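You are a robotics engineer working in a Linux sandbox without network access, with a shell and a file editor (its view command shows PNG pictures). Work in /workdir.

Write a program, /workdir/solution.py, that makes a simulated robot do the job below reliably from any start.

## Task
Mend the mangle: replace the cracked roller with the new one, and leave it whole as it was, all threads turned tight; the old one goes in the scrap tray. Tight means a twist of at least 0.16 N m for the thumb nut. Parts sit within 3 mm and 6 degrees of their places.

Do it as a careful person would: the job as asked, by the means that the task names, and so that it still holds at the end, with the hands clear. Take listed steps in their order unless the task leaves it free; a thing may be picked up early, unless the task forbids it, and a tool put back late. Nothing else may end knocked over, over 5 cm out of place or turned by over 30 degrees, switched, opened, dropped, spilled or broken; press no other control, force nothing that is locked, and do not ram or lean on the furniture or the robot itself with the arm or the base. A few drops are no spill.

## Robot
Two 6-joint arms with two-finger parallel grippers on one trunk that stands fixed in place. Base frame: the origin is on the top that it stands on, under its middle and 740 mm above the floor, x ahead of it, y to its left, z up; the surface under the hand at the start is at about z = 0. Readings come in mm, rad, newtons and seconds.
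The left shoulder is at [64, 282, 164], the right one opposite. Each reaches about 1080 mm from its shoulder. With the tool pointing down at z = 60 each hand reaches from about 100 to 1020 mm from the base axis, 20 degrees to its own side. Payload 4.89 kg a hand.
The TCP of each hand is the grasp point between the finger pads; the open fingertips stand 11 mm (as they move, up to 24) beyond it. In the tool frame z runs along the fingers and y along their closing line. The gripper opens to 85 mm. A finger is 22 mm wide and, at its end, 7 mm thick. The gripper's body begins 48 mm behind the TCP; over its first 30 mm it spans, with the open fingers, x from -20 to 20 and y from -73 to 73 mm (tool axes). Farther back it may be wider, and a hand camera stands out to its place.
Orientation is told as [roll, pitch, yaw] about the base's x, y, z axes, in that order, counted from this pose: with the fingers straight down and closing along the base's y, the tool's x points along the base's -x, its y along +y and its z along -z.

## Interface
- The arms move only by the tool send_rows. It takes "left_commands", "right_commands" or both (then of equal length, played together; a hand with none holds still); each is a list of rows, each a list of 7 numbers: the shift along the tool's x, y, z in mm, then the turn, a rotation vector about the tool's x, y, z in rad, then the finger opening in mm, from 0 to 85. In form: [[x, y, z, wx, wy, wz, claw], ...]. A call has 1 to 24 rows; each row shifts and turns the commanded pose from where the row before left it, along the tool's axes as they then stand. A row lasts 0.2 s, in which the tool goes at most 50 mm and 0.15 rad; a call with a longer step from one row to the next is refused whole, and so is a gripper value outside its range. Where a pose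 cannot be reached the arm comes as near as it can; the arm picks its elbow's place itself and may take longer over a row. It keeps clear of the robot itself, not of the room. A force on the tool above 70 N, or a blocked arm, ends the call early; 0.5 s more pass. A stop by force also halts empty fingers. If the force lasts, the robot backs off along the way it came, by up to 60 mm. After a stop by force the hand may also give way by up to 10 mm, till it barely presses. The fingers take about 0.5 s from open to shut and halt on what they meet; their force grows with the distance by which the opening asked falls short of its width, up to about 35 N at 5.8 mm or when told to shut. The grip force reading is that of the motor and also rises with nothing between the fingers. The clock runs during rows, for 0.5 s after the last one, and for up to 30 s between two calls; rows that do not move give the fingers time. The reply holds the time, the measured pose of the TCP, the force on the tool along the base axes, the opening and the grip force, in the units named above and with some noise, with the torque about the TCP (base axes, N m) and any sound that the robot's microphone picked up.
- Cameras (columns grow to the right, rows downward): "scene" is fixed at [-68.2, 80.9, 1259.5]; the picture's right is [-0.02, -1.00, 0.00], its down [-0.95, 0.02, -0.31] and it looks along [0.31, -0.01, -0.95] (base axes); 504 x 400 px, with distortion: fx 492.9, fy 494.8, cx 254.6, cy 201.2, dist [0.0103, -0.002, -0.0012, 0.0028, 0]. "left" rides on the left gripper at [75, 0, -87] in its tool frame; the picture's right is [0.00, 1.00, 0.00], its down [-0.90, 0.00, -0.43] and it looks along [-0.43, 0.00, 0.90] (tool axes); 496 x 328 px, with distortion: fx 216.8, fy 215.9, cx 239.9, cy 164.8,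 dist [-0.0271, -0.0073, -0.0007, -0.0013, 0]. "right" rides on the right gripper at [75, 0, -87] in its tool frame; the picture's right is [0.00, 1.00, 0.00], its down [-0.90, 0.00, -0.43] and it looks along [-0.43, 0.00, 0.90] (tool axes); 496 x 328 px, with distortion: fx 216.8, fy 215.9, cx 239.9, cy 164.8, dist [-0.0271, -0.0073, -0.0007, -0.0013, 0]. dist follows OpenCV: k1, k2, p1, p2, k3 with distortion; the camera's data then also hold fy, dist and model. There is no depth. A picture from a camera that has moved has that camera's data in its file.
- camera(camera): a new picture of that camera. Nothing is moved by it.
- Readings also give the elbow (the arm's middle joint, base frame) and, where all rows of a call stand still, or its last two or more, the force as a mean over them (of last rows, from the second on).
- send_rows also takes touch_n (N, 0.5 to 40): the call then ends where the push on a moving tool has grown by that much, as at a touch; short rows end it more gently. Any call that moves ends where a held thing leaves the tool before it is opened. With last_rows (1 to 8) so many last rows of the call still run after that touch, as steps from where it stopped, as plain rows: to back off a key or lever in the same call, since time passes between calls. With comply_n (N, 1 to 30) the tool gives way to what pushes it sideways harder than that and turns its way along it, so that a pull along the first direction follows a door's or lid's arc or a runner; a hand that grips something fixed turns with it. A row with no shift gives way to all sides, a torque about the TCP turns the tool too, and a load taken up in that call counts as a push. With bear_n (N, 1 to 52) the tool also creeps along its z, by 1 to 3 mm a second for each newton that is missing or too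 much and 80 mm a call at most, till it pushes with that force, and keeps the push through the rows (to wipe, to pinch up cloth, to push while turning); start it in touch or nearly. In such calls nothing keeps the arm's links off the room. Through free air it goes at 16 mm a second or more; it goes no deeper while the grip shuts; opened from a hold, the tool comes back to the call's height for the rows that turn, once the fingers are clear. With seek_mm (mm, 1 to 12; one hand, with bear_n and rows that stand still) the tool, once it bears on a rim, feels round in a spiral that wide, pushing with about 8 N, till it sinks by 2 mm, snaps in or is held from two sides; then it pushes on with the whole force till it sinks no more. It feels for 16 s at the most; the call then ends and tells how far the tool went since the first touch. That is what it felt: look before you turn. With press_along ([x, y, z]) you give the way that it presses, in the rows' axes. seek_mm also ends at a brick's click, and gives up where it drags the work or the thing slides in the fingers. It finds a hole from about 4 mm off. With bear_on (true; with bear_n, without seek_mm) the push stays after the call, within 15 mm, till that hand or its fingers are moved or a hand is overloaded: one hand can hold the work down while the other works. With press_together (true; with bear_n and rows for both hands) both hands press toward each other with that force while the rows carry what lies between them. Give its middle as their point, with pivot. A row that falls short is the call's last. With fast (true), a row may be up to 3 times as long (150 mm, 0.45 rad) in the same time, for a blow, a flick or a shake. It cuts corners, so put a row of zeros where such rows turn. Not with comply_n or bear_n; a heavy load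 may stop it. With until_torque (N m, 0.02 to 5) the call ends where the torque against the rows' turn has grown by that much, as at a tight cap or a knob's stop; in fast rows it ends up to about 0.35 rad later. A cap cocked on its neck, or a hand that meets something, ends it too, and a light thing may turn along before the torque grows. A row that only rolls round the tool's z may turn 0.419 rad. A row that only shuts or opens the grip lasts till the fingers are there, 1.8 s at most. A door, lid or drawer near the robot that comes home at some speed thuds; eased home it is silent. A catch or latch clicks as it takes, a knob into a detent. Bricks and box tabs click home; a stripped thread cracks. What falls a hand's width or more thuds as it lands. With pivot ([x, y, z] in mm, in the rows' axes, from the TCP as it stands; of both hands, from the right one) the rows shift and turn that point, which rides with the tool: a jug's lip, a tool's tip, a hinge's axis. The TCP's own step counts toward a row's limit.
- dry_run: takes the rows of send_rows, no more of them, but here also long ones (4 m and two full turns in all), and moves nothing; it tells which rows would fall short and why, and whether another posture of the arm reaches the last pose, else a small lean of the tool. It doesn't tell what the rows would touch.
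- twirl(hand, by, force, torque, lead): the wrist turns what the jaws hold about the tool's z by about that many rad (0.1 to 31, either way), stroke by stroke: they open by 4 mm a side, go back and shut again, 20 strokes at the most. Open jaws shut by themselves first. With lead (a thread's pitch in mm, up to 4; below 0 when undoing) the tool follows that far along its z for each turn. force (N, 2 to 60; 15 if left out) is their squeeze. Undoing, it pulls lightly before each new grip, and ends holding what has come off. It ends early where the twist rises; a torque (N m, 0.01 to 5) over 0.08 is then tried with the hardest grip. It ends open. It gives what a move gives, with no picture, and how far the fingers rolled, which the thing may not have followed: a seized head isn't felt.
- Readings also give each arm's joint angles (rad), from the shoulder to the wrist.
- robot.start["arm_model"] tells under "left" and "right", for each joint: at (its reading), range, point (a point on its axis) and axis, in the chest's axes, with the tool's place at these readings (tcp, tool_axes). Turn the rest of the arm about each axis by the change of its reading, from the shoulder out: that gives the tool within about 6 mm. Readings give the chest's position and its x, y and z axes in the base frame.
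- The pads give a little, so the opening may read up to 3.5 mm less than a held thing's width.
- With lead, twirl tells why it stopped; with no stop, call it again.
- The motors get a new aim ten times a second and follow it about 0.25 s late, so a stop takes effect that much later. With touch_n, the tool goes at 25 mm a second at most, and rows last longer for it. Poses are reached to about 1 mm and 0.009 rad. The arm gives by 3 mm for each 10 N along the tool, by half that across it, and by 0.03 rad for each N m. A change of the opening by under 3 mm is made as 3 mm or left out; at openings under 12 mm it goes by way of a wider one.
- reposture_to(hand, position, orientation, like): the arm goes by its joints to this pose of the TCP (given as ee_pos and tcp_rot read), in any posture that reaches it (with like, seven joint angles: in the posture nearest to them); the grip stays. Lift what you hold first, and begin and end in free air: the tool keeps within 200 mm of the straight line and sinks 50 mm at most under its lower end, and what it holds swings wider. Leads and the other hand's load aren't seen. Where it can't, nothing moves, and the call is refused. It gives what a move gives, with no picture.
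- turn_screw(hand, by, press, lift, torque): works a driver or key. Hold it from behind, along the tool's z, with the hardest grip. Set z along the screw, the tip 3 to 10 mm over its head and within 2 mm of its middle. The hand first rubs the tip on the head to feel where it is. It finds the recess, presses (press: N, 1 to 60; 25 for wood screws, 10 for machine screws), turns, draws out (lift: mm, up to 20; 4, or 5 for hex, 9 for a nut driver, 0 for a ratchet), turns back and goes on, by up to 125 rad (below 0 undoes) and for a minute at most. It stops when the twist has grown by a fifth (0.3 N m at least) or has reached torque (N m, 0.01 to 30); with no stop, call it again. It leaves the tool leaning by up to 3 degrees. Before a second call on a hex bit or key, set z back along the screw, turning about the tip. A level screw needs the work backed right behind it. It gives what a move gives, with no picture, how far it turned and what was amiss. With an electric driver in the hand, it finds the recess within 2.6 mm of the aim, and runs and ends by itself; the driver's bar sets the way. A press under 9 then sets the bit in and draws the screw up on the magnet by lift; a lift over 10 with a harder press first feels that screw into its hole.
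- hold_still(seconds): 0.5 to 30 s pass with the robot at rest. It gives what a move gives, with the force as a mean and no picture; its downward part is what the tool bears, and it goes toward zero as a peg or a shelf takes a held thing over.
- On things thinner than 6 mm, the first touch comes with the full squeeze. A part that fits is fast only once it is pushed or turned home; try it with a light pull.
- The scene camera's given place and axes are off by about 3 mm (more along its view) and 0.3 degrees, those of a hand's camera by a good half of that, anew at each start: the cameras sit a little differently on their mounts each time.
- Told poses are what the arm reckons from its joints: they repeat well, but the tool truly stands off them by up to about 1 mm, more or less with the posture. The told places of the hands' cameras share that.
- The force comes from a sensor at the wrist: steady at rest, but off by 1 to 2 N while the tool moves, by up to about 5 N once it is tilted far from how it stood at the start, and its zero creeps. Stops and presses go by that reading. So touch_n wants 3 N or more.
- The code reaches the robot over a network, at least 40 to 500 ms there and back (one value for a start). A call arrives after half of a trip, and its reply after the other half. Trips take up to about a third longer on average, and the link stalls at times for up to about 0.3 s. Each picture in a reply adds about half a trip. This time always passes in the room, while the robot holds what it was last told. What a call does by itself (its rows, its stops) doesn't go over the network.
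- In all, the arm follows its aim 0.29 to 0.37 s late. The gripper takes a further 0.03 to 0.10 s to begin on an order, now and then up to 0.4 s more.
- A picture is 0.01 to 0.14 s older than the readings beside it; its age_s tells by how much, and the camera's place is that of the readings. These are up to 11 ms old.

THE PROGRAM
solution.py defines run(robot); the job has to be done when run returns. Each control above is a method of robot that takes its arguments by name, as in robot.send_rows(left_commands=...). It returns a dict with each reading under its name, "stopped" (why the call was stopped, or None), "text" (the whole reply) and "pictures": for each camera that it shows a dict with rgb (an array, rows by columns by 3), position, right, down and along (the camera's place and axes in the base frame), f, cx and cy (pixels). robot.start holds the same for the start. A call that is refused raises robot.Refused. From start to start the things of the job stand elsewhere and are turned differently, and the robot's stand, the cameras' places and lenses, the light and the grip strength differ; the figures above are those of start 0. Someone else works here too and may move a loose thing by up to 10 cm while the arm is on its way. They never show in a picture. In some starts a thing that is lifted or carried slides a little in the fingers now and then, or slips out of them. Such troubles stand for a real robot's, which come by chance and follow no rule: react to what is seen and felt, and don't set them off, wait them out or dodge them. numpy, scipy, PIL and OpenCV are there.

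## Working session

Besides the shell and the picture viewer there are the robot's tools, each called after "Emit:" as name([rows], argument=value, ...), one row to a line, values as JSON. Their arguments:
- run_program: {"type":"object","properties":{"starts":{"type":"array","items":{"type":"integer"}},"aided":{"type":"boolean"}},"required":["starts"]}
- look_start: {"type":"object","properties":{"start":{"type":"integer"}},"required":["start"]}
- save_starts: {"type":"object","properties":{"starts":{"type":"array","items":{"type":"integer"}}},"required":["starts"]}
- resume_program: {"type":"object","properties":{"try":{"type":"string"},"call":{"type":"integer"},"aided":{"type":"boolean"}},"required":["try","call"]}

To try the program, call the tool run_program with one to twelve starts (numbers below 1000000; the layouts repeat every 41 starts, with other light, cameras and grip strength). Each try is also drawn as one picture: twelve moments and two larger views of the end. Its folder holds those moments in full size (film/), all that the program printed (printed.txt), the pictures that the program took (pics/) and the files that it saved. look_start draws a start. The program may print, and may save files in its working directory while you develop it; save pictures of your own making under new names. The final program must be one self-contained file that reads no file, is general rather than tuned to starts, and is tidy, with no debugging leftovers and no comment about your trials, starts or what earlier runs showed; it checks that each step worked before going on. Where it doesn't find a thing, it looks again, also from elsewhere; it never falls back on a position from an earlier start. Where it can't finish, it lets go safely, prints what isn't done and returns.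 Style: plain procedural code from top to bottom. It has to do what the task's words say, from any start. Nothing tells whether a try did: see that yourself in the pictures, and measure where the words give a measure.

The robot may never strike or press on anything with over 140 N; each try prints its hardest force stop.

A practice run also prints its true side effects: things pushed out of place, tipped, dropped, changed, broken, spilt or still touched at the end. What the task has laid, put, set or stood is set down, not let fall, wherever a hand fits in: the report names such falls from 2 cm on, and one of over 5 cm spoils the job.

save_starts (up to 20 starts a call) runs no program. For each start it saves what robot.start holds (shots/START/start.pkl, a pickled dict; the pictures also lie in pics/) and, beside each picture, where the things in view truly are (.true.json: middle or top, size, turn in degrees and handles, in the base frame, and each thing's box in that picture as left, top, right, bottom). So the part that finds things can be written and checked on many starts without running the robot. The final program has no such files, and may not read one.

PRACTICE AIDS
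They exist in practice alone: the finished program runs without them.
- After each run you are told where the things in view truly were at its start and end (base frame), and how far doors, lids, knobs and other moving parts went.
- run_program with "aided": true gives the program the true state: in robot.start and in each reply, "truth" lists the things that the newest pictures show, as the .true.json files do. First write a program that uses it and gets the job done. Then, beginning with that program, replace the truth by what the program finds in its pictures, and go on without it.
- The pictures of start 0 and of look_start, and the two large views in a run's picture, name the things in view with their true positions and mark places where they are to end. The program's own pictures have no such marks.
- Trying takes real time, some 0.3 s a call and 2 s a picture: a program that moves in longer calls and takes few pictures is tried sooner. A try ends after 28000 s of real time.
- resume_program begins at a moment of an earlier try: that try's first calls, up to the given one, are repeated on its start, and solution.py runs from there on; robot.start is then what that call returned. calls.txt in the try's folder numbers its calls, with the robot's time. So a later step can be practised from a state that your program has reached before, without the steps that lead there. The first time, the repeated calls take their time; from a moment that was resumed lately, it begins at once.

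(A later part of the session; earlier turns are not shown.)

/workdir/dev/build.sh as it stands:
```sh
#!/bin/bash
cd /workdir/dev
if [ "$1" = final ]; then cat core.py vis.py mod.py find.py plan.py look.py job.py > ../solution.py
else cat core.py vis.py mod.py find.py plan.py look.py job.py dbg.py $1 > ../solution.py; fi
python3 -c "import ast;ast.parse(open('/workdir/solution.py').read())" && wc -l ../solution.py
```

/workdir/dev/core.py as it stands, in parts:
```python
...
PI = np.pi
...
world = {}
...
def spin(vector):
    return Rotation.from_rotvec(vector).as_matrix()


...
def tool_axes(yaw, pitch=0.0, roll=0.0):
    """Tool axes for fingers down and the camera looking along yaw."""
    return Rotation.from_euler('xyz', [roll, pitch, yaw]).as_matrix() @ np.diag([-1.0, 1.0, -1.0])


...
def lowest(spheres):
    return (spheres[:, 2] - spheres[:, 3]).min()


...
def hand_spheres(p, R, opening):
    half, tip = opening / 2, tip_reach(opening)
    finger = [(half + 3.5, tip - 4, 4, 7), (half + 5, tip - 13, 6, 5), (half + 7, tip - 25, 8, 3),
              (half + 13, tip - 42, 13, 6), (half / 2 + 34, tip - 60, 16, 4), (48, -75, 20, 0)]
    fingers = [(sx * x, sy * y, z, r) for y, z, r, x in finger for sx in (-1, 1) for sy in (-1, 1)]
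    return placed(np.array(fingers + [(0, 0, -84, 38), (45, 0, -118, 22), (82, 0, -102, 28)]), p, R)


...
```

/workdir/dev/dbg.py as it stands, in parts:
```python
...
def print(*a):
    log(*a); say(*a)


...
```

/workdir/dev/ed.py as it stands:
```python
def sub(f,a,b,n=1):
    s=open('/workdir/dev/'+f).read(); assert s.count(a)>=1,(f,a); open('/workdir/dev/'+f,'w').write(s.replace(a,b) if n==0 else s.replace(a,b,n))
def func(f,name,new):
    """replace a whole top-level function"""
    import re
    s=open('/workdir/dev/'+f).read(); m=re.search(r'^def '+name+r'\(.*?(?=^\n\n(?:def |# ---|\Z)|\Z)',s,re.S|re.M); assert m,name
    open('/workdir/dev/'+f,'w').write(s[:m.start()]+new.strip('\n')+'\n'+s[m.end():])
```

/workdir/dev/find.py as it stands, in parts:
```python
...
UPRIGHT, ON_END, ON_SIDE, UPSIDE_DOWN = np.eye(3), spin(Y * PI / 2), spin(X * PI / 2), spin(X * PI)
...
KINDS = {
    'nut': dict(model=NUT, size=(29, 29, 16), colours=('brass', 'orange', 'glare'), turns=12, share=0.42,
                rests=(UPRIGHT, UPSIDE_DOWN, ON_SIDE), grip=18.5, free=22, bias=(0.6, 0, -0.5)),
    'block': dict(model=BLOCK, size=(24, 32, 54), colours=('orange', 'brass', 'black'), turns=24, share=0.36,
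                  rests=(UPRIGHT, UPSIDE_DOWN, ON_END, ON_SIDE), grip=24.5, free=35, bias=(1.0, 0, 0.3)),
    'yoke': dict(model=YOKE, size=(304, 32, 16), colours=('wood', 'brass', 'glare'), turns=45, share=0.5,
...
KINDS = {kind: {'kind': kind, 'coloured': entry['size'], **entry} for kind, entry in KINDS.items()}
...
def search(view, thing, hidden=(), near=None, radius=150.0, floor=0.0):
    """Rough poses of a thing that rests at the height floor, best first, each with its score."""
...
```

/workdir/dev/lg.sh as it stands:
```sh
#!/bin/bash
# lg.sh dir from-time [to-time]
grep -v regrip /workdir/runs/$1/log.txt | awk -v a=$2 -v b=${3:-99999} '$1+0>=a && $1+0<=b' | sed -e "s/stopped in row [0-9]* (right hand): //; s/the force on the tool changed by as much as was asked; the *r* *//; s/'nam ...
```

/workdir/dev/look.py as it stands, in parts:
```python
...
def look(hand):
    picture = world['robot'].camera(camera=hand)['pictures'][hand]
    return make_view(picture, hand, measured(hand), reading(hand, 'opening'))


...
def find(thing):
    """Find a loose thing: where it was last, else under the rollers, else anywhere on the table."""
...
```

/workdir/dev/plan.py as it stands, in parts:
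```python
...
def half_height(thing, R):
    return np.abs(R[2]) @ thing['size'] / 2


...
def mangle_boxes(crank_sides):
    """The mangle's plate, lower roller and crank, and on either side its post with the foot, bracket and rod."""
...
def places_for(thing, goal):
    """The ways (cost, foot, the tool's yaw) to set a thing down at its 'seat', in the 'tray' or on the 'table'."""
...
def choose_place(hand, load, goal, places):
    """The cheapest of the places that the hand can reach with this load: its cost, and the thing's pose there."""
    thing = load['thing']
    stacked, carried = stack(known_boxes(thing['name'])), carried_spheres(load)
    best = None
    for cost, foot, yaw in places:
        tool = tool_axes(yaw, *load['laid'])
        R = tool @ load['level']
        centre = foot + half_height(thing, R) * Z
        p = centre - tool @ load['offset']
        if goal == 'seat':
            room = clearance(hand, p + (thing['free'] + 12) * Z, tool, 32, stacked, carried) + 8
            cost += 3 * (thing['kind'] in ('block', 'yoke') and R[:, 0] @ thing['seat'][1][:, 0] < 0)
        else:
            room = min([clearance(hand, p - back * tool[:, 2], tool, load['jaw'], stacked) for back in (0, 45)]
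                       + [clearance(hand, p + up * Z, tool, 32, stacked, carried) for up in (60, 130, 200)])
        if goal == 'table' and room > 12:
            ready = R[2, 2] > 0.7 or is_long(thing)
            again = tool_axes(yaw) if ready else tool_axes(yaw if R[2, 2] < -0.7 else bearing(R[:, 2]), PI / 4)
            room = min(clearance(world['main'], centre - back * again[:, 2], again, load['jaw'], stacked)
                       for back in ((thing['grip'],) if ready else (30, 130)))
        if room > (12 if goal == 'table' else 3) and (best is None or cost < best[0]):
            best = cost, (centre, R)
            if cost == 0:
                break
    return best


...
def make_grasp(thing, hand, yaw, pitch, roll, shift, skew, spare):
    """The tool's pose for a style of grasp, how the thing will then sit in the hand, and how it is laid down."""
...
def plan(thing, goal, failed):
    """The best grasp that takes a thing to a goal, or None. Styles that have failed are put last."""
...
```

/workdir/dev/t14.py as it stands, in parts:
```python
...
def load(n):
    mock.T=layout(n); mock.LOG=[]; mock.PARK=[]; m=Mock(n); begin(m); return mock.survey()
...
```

```bash
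cd /workdir/dev && export OMP_NUM_THREADS=1 && cut -c1-250 ../runs/041*/log.txt | tail; python3 - <<'E'
import re,pickle,zlib,base64,numpy as np
src=''.join(open(f).read() for f in 'core.py vis.py mod.py find.py plan.py look.py job.py'.split())
g={}; exec(src,g)
x=open('/tmp/x.py').read()
line=[l for l in x.split('\n') if 'b64decode' in l][0]
print(line[:120])
blob=re.search(r"b64decode\('([^']+)'",line).group(1)
w=pickle.loads(zlib.decompress(base64.b64decode(blob)))
print(type(w))
pickle.dump(w,open('/tmp/w41.pkl','wb'))
E
```

```text
631   hold p1 yoke [-0.   0.  17.7] tilt [ 0.  -0.2 -0.5] err None
640   hold p2 yoke [57.8  0.1 -0.8] tilt [ 0.1 16.9  0.1] err None
640   fit_in False [  0.3 -58.2  65.3]
    w, done = pickle.loads(zlib.decompress(base64.b64decode('eJztnQecFMX274ecYckZl5yDRAVkiiALu4BkAQm7Cwuz7MLCBjIyIJkVEZY
<class 'tuple'>
```

```bash
cd /workdir/dev && export OMP_NUM_THREADS=1 && cat > /tmp/t41.py <<'E'
import pickle,numpy as np
src=''.join(open(f).read() for f in 'core.py vis.py mod.py find.py plan.py look.py job.py'.split())
exec(src)
np.set_printoptions(suppress=True,precision=1)
w,done=pickle.load(open('/tmp/w41.pkl','rb'))
world.update(w)
world['fixed'] = mangle_boxes((-1,)) + world['room']
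for thing in world['things']: thing.update(KINDS[thing['kind']])
t = {thing['name']: thing for thing in world['things']}
def lies(thing, p, yaw=0, rest=UPRIGHT, at='table'):
    thing.update(at=at, pose=(np.array(p, float), spin(Z * np.radians(yaw)) @ rest))
lies(t['the right nut'], (439, -140, 8)); lies(t['the left nut'], (440, -85, 8)); lies(t['the yoke'], (530.3, -80.2, 8), 89.9)
lies(t['the cracked roller'], (316, -349, 25), at='tray'); t['the new roller'].update(at='seat', pose=t['the new roller']['seat'])
g = make_grasp(t['the yoke'], 'right', PI / 2, 0, 0, 0, 0, 16); t['the yoke']['at'] = None
world['load']=load=dict(g,goal='seat')
print('plain',choose_place('right',load,'table',places_for(t['the yoke'],'table')))
load['offset']=np.array([57.8,0.1,-0.8]); load['turn']=load['level']@spin(Y*np.radians(16.9))
pl=places_for(t['the yoke'],'table'); print(len(pl))
r=choose_place('right',load,'table',pl); print('shifted',r)
cost,foot,yaw=pl[0]
for nm,turn in (('level',load['level']),('turn',load['turn'])):
    R=tool_axes(yaw)@load['level']; tool=R@turn.T; p=foot+8*Z-tool@load['offset']
    print(nm,p,lowest(hand_spheres(p,tool,load['jaw'])),lowest(hand_spheres(p,tool,load['width'])[:8]))
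E
python3 /tmp/t41.py
```

```text
plain (0, (array([530. , -80.3,   8. ]), array([[ 0., -1.,  0.],
       [ 1.,  0.,  0.],
       [ 0.,  0.,  1.]])))
330
shifted None
level [530.1 -22.5   7.2] -13.769033750653868 -16.008510417209102
turn [530.1 -24.7  24. ] 1.7519595266613734 -0.3867432028025988
```

```bash
cd /workdir/dev && export OMP_NUM_THREADS=1 && python3 - <<'E'
from ed import *
sub('plan.py',"""        tool = tool_axes(yaw, *load['laid'])
        R = tool @ load['level']
        centre = foot + half_height(thing, R) * Z
        p = centre - tool @ load['offset']
""","""        R = tool_axes(yaw, *load['laid']) @ load['level']
        tool = R @ load['turn'].T
        centre = foot + half_height(thing, R) * Z
        tips = lowest(hand_spheres(centre - tool @ load['offset'], tool, load['width'])[:8])
        centre += max(0, 1 - tips) * Z
        p = centre - tool @ load['offset']
""")
E
python3 /tmp/t41.py && ./build.sh /tmp/x.py
```

```text
plain (0, (array([530. , -80.3,   8. ]), array([[ 0., -1.,  0.],
       [ 1.,  0.,  0.],
       [ 0.,  0.,  1.]])))
330
shifted (0, (array([530. , -80.3,   9.4]), array([[ 0., -1.,  0.],
       [ 1.,  0.,  0.],
       [ 0.,  0.,  1.]])))
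level [530.1 -22.5   7.2] -13.769033750653868 -16.008510417209102
turn [530.1 -24.7  24. ] 1.7519595266613734 -0.3867432028025988
1796 ../solution.py
```

Emit:
resume_program(try="040_start700010", call=343, aided=true)

```text
start 700010: the program ran to its end; ended at 687 s after 40 calls; force stops 0; side effects: none; picture: runs/042_start700010/film.png
truly, at the start (base frame, mm): new roller middle [277.0, 201.0, 21.0], turned 169.0 degrees; bearing block middle [298.0, 100.0, 166.0], turned -90.0 degrees; bearing block middle [298.0, -100.0, 166.0], turned -90.0 degrees; yoke bar middle [297.0, 0.0, 201.0], turned -90.0 degrees; thumb nut middle [298.0, 137.0, 217.0], turned -90.0 degrees; thumb nut middle [298.0, -137.0, 217.0], turned -90.0 degrees; cracked roller middle [299.0, 0.0, 130.0], turned -90.0 degrees; scrap top [318.0, -345.0, 4.0], turned -90.0 degrees; mangle leaflet middle [553.0, 345.0, 133.0], turned -94.0 degrees; cranked lower roller middle [298.0, -19.0, 84.0], turned to 0.0 degrees (shut 0.0, open 360.0)
truly, at the end (base frame, mm): 
truly, parts that move: cranked lower roller turns from 0 (shut) to 360 (open) degrees: 0 at the start, 0 to 0 on the way, 0 at the end
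went on to the end
```

```bash
cd /workdir/dev && cut -c1-230 ../runs/042*/log.txt | tail -30; ./build.sh final
```

```text
631   hold p1 yoke [-0.   0.  17.6] tilt [ 0.  -0.2 -0.5] err None
640   hold p2 yoke [57.8  0.1 -0.9] tilt [ 0.1 17.   0.1] err None
640   fit_in False [  0.5 -56.8  65.6]
652   STOP {'touch_n': 5} stopped in row 12 (right hand): the force on the tool changed by as much as was asked; the r [530.0, -24.6, 25.9] [-0.008, -0.3, 1.567] F[-1.0, 0.2, 0.3] T[-0.01, -0.2, -0.03] op 32.0 
652   lay_down True [530.  -80.3   9.5] [-0.3  0.2  0.3]
654 put ended table [529.7 -80.    9.7]
654 == bring the yoke seat
658   sight p3 x1 the yoke [529.7 -80.   10. ] -> [529.6 -82.3   8. ] yaw 89.6 z [0. 0. 1.] | no truth 0.8s
658 plan the yoke seat right [529.6 -82.3  25.8] [ 0.   0.  89.6] jaw 48 off [ 0.   0.  17.8] way [[0.0, 0.0, 45.0]] 0.0s
673   take p4 True [529.7 -81.8   8. ] yaw 89.7 z [0. 0. 1.] | no truth r [529.6, -81.7, 70.5] [-0.007, -0.002, 1.571] F[-1.0, 0.3, -2.0] T[-0.05, -0.14, 0.0] op 32.0 
680   hold p5 yoke [-0.  -0.  17.9] tilt [ 0.   0.1 -0.2] err None
684   STOP {'touch_n': 8} stopped in row 11 (right hand): the force on the tool changed by as much as was asked; the r [299.0, 0.5, 219.6] [-0.002, 0.002, 1.573] F[-0.2, 0.3, -1.6] T[-0.05, -0.05, 0.02] op 32.0 
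684   fit_in True [0.5 0.5 0.7]
687 went on to the end
1623 ../solution.py
```

View /workdir/runs/042_start700010/film.png

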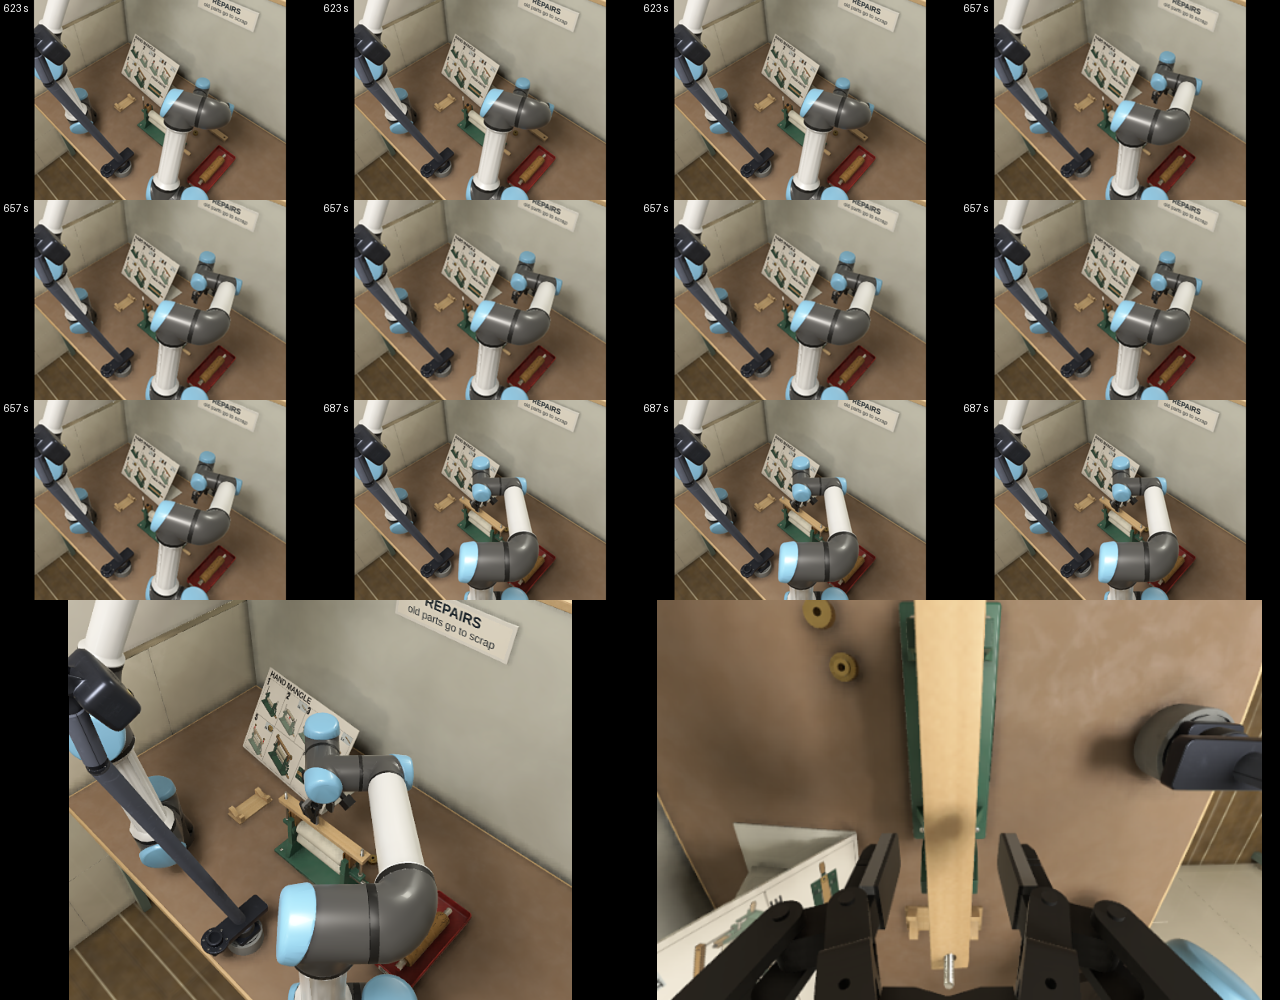

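```bash
cd /workdir/dev && export OMP_NUM_THREADS=1 && mkdir -p old/v25 && cp core.py vis.py mod.py find.py plan.py look.py job.py dbg.py old/v25/ && cp ../solution.py old/v25/final.py && (timeout 550 python3 mock.py $(seq 0 20) > /tmp/m1.txt 2>&1 & timeout 550 python3 mock.py $(seq 21 40) > /tmp/m2.txt 2>&1; wait); grep -c '!!!!' /tmp/m1.txt /tmp/m2.txt; tail -n 5 /tmp/m1.txt /tmp/m2.txt | cut -c1-200; wc -l /tmp/m1.txt /tmp/m2.txt
```

```text
/tmp/m1.txt:0
/tmp/m2.txt:0
==> /tmp/m1.txt <==
16 o [348.  50.] right 88/88 [new roller>seat r e[  0.   0. -74.] off[0. 0. 8.] j58 way[ 0.  0. 45.] 0.0s] park n[-118. -205.]| n[152. -55.]| y[ 272. -175.]- b[ 122. -205.]| b[  2. 215.]- rows 1251 12
17 o [298.   0.] right 88/88 [new roller>seat r e[  0.   0. -11.] off[-15.   0.   8.] j58 way[ 0.  0. 45.] 0.4s] park n[ 112. -205.]| n[142.  35.]| y[232. -85.]- b[ 142. -115.]| b[352.  35.]| rows 127
18 o [ 348. -250.] right 88/-100 [new roller>seat r e[   0.    0. -163.] off[15. -0.  8.] j58 way[ 0.  0. 45.] 0.1s] park n[ 152. -205.]| n[152. 125.]| y[272.   5.]- b[152. -85.]| b[152.  35.]| rows 1
19 o [348.  50.] right 88/88 [new roller>seat l e[-11.   0.  -4.] off[-0.  0.  8.] j58 way[ 0.  0. 45.] 0.3s] park n[-118. -205.]| n[152.  35.]| y[ 242. -145.]- b[ 122. -205.]| b[152. -55.]| rows 1333
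20 o [298.   0.] right 88/88 [new roller>seat r e[-23.   0.  66.] off[ 0.  0. 13.] j58 way[ 0.  0. 45.] 0.1s] park n[ 112. -205.]| n[142. 125.]| y[232. -85.]- b[ 142. -115.]| b[ 82. 215.]| rows 1319 1

==> /tmp/m2.txt <==
36 o [298.   0.] right 88/88 [new roller>seat l e[0. 0. 9.] off[0. 0. 8.] j58 way[ 0.  0. 45.] 0.0s] park n[ 112. -205.]| n[142.  95.]| y[232. -85.]- b[ 142. -115.]| b[142.   5.]| rows 1430 13s
37 o [248. 250.] right 33/6 [new roller>seat none 0.1s] [new roller>table r e[  0.  20. -75.] off[52.  0. 27.] j58 way[ 0.  0. 45.] 0.7s] [new roller>seat r e[ 0. -0. 90.] off[0. 0. 8.] j58 way[ 0.  0
38 o [ 348. -250.] right 88/-100 [new roller>seat l e[11.  0. 12.] off[0. 0. 8.] j58 way[-8. 39. 45.] 0.2s] (route l [320. 260. 480.]>[350.  -5. 137.] 3 0.4s) (route l [ 348. -250.  183.]>[320. 260. 4
39 o [298.   0.] right 88/88 [new roller>seat r e[-23.   0.   9.] off[-15.   0.  13.] j58 way[-6. 40. 45.] 0.1s] park n[ 112. -205.]| n[142. -55.]| y[ 262. -175.]- b[ 352. -115.]| b[ 352. -205.]| rows
40 o [348.  50.] right 88/88 [new roller>seat r e[-23.   0.  -6.] off[-0.  0. 13.] j58 way[-40.   4.  45.] 0.1s] (route r [302. 268.  78.]>[348.  50. 210.] None 0.9s) (route r [302. 268.  78.]>[ 320. 
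  21 /tmp/m1.txt
  20 /tmp/m2.txt
  41 total
```

```bash
cd /workdir/dev && cat look.py
```

```text
# ---------------------------------------------------------------- looking for things

def look(hand):
    picture = world['robot'].camera(camera=hand)['pictures'][hand]
    return make_view(picture, hand, measured(hand), reading(hand, 'opening'))


def tour(near):
    """Views from all over the table, beginning near a point."""
    stops = sorted(itertools.product((230, 430, 600), (-640, -320, 0, 320, 640)), key=lambda stop: apart(near, stop))
    for turned, (x, y) in itertools.product((False, True), stops):
        p, R = np.array([x, y, 400.0]), tool_axes(-np.copysign(PI / 2, y) * turned)
        for hand in HANDS[::-1] if y > 0 else HANDS:
            if clearance(hand, p, R, 85, stack(known_boxes())) > 20 and travel(hand, p, R, 85):
                yield look(hand)
                break


def arm_bases():
    return [solid for shoulder in world['shoulder'].values()
            for solid in drum_boxes(shoulder * (1, 1, 0.5), UPRIGHT, 136, shoulder[2])]


def hiding(thing, floor=0.0):
    """Boxes for what could be taken for the thing, or stand in front of it."""
    boxes = known_boxes(thing['name'], 'the scrap tray', 'the cradle' if thing['kind'] == 'new roller' else '')
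    boxes += arm_bases()
    return [(centre, R, half + 1.5) for centre, R, half in boxes if top((centre, R, half)) > floor + PLATE_TOP]


def make_out(thing, views, least, **where):
    """The pose at which a large thing's colour shows best. While it shows too little, more views are taken."""
    hidden = hiding(thing, where.get('floor', 0))
    found = [entry for view in views for entry in search(view, thing, hidden, **where)]
    more = tour(world['origin'])
    while not any(score > least for score, _ in found):
        view = next(more, None)
        if view is None:
            raise Stuck(f"{thing['name']} is not to be found")
        views.append(view)
        found = search(view, thing, hidden, **where)
    return max(found, key=lambda entry: entry[0])[1]


def look_down_on(p, yaw, lowest_height=190, leeway=4):
    """A close view of a point, from where the hand has room and as little as may be stands in the way.

    The camera looks along yaw, give or take leeway eighths of a turn; it leans only to see under something."""
    stacked = stack(known_boxes())
    screens = stack([solid for solid in known_boxes() if top(solid) > p[2] + 45] + world['fixed'][:1] + arm_bases())
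    stands = [(lowest_height + up, back, 0, (up + back) / 30) for up in (0, 70, 150) for back in (0, 70, 140)]
    stands += [(far * 0.75, far * 0.65, -0.4, far / 30) for far in (170, 230)]
    options = []
    for hand, eighths, (height, back, pitch, cost) in itertools.product(HANDS, range(-leeway, leeway + 1), stands):
        turn = yaw + eighths * PI / 4
        q, R = p + height * Z - back * heading(turn), tool_axes(turn, pitch)
        eye = q + R @ world['mount'][hand][0]
        ray = np.c_[np.linspace(p + 12 * Z, eye, 16), np.linspace(16, 4, 16)]
        cost += (0, 1.5, 0.7, 1.5)[eighths % 4] - min(gap(ray[1:], screens), 5)
        cost += 8 * sum(apart(eye, tried) < 70 for tried in world['looked in vain'])
        cost += abs(wrap(turn - bearing(-world['aim'][hand][1][:, 0]))) / 5 + 2 * (hand != world['main'])
        options.append((cost, hand, q, R))
    for _, hand, q, R in sorted(options, key=lambda option: option[0]):
        if q[0] > NEAREST_X and clearance(hand, q, R, 85, stacked) > 15 and travel(hand, q, R, 85):
            return look(hand)
    return None


def ledges():
    """Boxes on which a small thing may come to lie: the mangle's plate, the tray's floor and the yoke."""
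    p, R = world['tray']['pose']
    return [world['fixed'][0], box(np.r_[p[:2], 0], R, (272, 107, 2 * TRAY_FLOOR))] + [
        solids(thing)[0] for thing in world['things'] if thing['kind'] == 'yoke' and thing['at'] == 'seat']


def floor_under(p):
    return max([0] + [top((centre, R, half)) for centre, R, half in ledges()
                      if (np.abs((p - centre) @ R) < half)[:2].all() and top((centre, R, half)) < p[2] + 10])


def variants(thing, p, R):
    """Poses that the colours alone cannot tell apart."""
    if is_long(thing):
        return [(p + shift * R[:, 0], R) for shift in (0, -14, 14, -28, 28)]
    return [(p, R)] if abs(R[2, 2]) > 0.7 else [(p, R), (p, spin(PI * Z) @ R)]


def is_believed(view, thing, pose, share, score):
    """Whether enough of a thing was seen. A nut that shows its brass needs less outline; on its side it must."""
    p, R = pose
    outlined = share + max(score - 0.6, 0) / 2 > thing['share']
    if thing['kind'] != 'nut':
        return outlined
    brass = sample(shares(view, 'brass'), project(view, p + 0.7 * NUT['edges'][:, :3] @ R.T)).mean()
    return (brass > 0.25 and share > 0.24) or (outlined and abs(R[2, 2]) > 0.7)


def which_way_up(views, nut, p):
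    """The pose of a nut that lies flat: upside down if its boss shows."""
    boss = fit_pose(views, NUT_BOSS, (p, UPSIDE_DOWN), np.array([1, 1, 0, 0, 0, 0]), (2, 2))[1]
    return fit_thing(views, nut, (p, UPSIDE_DOWN if boss > 0.09 else UPRIGHT), 1, 0, 0, (2, 2))[0]


def sight(views, thing, near):
    """The pose near a point at which the thing's colours and outline fit close views best, or None."""
    floors = [0] + [top(ledge) for ledge in ledges()
                    if not is_long(thing) and gap(np.array([[*near[:2], top(ledge), 0]]), stack([ledge])) < 100]
    best, best_merit = None, 0.0
    for floor, view in itertools.product(floors, views):
        for score, rough in search(view, thing, hiding(thing, floor), near, 150 if len(views) == 1 else 30, floor):
            if score > 0.4 and (is_long(thing) or floor_under(rough[0]) == floor):
                for pose in variants(thing, *rough):
                    pose, share = fit_thing(views, thing, pose, 6, 6 * (thing['kind'] == 'new roller'), 0.3)
                    merit = share + 0.2 * score - apart(pose[0], near) / 2000
                    if merit > best_merit and is_believed(view, thing, pose, share, score):
                        best, best_merit = pose, merit
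    if best and thing['kind'] == 'nut' and abs(best[1][2, 2]) > 0.7:
        return which_way_up(views, thing, best[0])
    return best


def examine(thing, near):
    """Look closely for a thing near a point. A small one that is not as it was left is looked at from three sides."""
    left_at, before = thing['pose']
    aim, yaw, views = np.r_[near[:2], 10], bearing(before[:, 0]), []
    for _ in range(7):
        view = look_down_on(aim, yaw + len(views) * PI / 2, 100 if views else 190)
        pose = view and sight(views + [view], thing, aim)
        if not pose:
            world['looked in vain'] += [view['position']] if view else []
            return False
        p, R = pose
        views = views + [view] if apart(p, aim) < 15 else []
        as_left = np.linalg.norm(p - left_at) < 10 and min(R[2, 2], before[2, 2]) > 0.7
        if len(views) >= (1 if is_long(thing) or as_left else 3):
            if R[2, 2] > 0.7 and R[:, 0] @ before[:, 0] < 0:
                R = spin(Z * PI) @ R
            thing.update(pose=(p, R), views=views, at='perch' if floor_under(p) else 'table')
            return True
        aim, yaw = p, bearing(R[:, 0]) if is_long(thing) else yaw
    return False


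def sight_fallen(views, thing, near):
    """The pose at which a long thing, lying, leaning or back in its seat, fits views from several sides best."""
    layered = [(view, colour_layers(view, thing['colours'], world['room'])) for view in views]
    rough = [entry for view in views for entry in search(view, thing, hiding(thing), near, 450)[:1]]
    rough = [pose for score, pose in rough + search_leaning(layered, thing, near) if score > 0.35] + [thing['seat']]
    rolls = np.arange(4 if thing['kind'] == 'yoke' else 1) * PI / 4
    slack = np.array([8, 6, 6, 0.2 * (len(rolls) > 1), 0.06, 0.06])
    best, best_merit = None, thing['share'] + 0.17
    for (p, R), shift, roll in itertools.product(rough, (-12, 0, 12), rolls):
        (p, R), share = fit_pose(views, thing['model'], (p + shift * R[:, 0], R @ spin(roll * X)), slack)
        merit = share + 0.4 * colour_score(layered, thing['coloured'], R, np.array([[*p, 0, 0]]))[0]
        if merit > best_merit and is_possible(thing, (p, R)):
            best, best_merit = (p, R), merit
    return best


def trace(thing, near):
    """Look from four sides for a long thing that has fallen near a point, and may lean on something."""
    for _ in range(3):
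        views = [look_down_on(np.r_[near[:2], 60], world['yaw'] + (i + 0.5) * PI / 2, 250, 1) for i in range(4)]
        views = [view for view in views if view]
        pose = len(views) > 1 and sight_fallen(views, thing, near)
        if not pose:
            return False
        p, R = pose
        if np.linalg.norm(p - thing['seat'][0]) < 7:
            thing.update(pose=thing['seat'], at='seat')
            return True
        if apart(p, near) < 90:
            rest = ON_SIDE if thing['kind'] == 'yoke' and abs(R[2, 1]) > abs(R[2, 2]) else UPRIGHT
            axis, height = R[:, 0] * np.copysign(1, R[:, 0] @ thing['pose'][1][:, 0]), half_height(thing, rest)
            flat = p[2] < height + 3
            R = spin(Z * bearing(axis)) @ spin(-np.arcsin(axis[2]) * Y * (not flat)) @ rest
            thing.update(pose=(np.r_[p[:2], height] if flat else p, R), views=views, at='table' if flat else 'perch')
            return True
        near = p
    return False


def find(thing):
    """Find a loose thing: where it was last, else under the rollers, else anywhere on the table."""
    last = thing['pose'][0]
    inspect = trace if is_long(thing) and thing['at'] != 'table' else examine
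    thing['at'], world['looked in vain'] = None, []
    if inspect(thing, last) or (not is_long(thing) and examine(thing, world['origin'])):
        return
    seen = []
    for view in tour(last):
        for score, (p, _) in search(view, thing, hiding(thing))[:4]:
            if score > 0.45 and sum(apart(p, q) < 25 for q in seen) < 2:
                seen.append(p)
                if inspect(thing, p):
                    return
    raise Stuck(f"{thing['name']} is not to be found")


def look_round(fallen):
    """Look again at the loose parts that a fallen thing may have knocked."""
    for thing in world['things']:
        if thing is not fallen and thing['seat'] and thing['at'] == 'table':
            near = apart(thing['pose'][0], fallen['pose'][0]) < (thing['size'][0] + fallen['size'][0]) / 2 + 70
            if near and not examine(thing, thing['pose'][0]):
                thing['at'] = None


def find_tray():
    tray = world['tray']
    view = look_down_on(tray['pose'][0], bearing(tray['pose'][1][:, 1]), 300)
    tray['pose'] = make_out(tray, [view] if view else [], 0.5)


def find_rod(p):
    """A seated nut's middle, and the view from right above that shows it. While it is not seen, the search widens."""
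    hand, R, wider = world['main'], tool_axes(world['yaw']), 0
    for _ in range(6):
        if not travel(hand, p + (43.5 + wider) * Z, R, 46):
            break
        view = look(hand)
        starts = [p + (x, y, 0) for x in range(-8 - wider, 9 + wider, 4) for y in range(-16 - wider, 17 + wider, 4)]
        (q, _), share = max((fit_pose([view], NUT_DISC, (start, UPRIGHT), np.array([4, 4, 0, 0, 0, 0]))
                             for start in starts), key=lambda fit: fit[1])
        if share < 0.28:
            wider += 12
        elif apart(p, q) < 1.5 and not wider:
            return q, view
        else:
            p, wider = q, 0
    raise Stuck('a thumb nut is not to be seen on the mangle')


def place_mangle(first, second, crank_sides=(-1, 1)):
    """Set the mangle's frame from its two rods, with u pointing away from the robot."""
    world['origin'] = (first + second) / 2 * (1, 1, 0)
    world['yaw'] = bearing(second - first) % PI - PI / 2
    world['fixed'] = mangle_boxes(crank_sides) + world['room']


def survey_room():
    """Look over the table with both hands, and note the walls at its far and left edges. Returns the views."""
    views = []
    for hand in HANDS[::-1]:
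        if not travel(hand, *ready_pose(hand), 85):
            raise Stuck('the table cannot be surveyed')
        picture = world['robot'].camera(camera=hand)['pictures'][hand]
        calibrate(hand, picture)
        views.append(make_view(picture, hand, measured(hand), 85))
        world['tint'][hand] = table_tint(views[-1])
    world['table'] = table_bounds(views)
    far, left = world['table'][1]
    world['room'] += [box((far + 50, 0, 500), UPRIGHT, (100, 3000, 1000)),
                      box((0, left + 50, 500), UPRIGHT, (3000, 100, 1000))]
    return views


def survey_mangle(views):
    """Find the mangle by its plate and its yoke, then exactly by its nuts. Returns the places of the nuts."""
    p = make_out(dict(KINDS['plate'], name='the mangle'), views, 0.3)[0]
    yoke = dict(KINDS['yoke'], name='the yoke', rests=(UPRIGHT,))
    p, R = make_out(yoke, views, 0.6, near=p, radius=70, floor=YOKE_Z - 8)
    place_mangle(p - ROD_V * R[:, 0], p + ROD_V * R[:, 0])
    room = {hand: min(clearance(hand, on_mangle(0, v, 260), tool_axes(0), 46, stack(world['room']))
                      for v in (-ROD_V, 0, ROD_V)) for hand in HANDS}
    world['main'] = 'right' if room['right'] > min(room['left'], 24) else 'left'
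    views += filter(None, [look_down_on(p, world['yaw'], 210)])
    rough = [pose for view in views for score, pose in search(view, yoke, (), p, 50, YOKE_Z - 8) if score > 0.5]
    p, R = max((fit_thing(views, yoke, pose, 6, 0, 0.05) for pose in rough + [(p, R)]), key=lambda fit: fit[1])[0]
    world['room'] += leaflet_boxes(views)
    place_mangle(p - ROD_V * R[:, 0], p + ROD_V * R[:, 0])

    right, right_view = find_rod(on_mangle(0, -ROD_V, NUT_Z))
    left, left_view = find_rod(right + 2 * ROD_V * heading(world['yaw'] + PI / 2))
    if abs(apart(right, left) - 2 * ROD_V) > 3:
        raise Stuck('the thumb nuts do not stand as on this mangle')
    place_mangle(right, left)
    crank = [side for side, view in ((-1, right_view), (1, left_view))
             if sample(shares(view, 'green'), project(view, on_mangle(0, side * 160, 88))) > 0.5]
    place_mangle(right, left, crank or (-1, 1))
    return right, left


def survey():
    """Find the table, the mangle and what stands round it. Returns the things by name."""
    views = survey_room()
    rods = survey_mangle(views)
    across, along = spin(Z * world['yaw']), spin(Z * (world['yaw'] + PI / 2))
    for side, word, rod in zip((-1, 1), ('right', 'left'), rods):
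        add_thing('nut', f'the {word} nut', (np.r_[rod[:2], LOOSE_NUT_Z], across))
        add_thing('block', f'the {word} block', (on_mangle(0, side * BLOCK_V, BLOCK_Z), along * (side, side, 1)))
    add_thing('yoke', 'the yoke', (on_mangle(0, 0, YOKE_Z), along))
    old = add_thing('old roller', 'the cracked roller', (on_mangle(0, 0, ROLLER_Z), along))
    world['tray'], new = add_thing('tray', 'the scrap tray'), add_thing('new roller', 'the new roller')
    for thing in (world['tray'], new):
        thing.update(pose=make_out(thing, views, 0.62), at='table')
    new['seat'] = old['seat']
    cradle = add_thing('cradle', 'the cradle')
    found = [entry for view in views for entry in search(view, cradle, hiding(cradle)) if entry[0] > 0.7]
    if found:
        cradle.update(pose=max(found, key=lambda entry: entry[0])[1], at='table')
    return {thing['name']: thing for thing in world['things']}
```

```bash
cd /workdir/dev && ./build.sh && cat odd.sh
```

```text
1726 ../solution.py
#!/bin/bash
# odd.sh RUN: the unusual lines of each try's log
for d in /workdir/runs/$1_*; do b=$(basename $d); W=${W:-170} ./lg.sh $b 0 | grep -E "take p[0-9]+ False|-> None|table NONE|tray NONE|fit_in False|lay_down False|TEXT|DROPPED|Stopped|Trace|STOP \{\}|touch_n': 25" | sed "s/^/${b: -3} /"; done
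```

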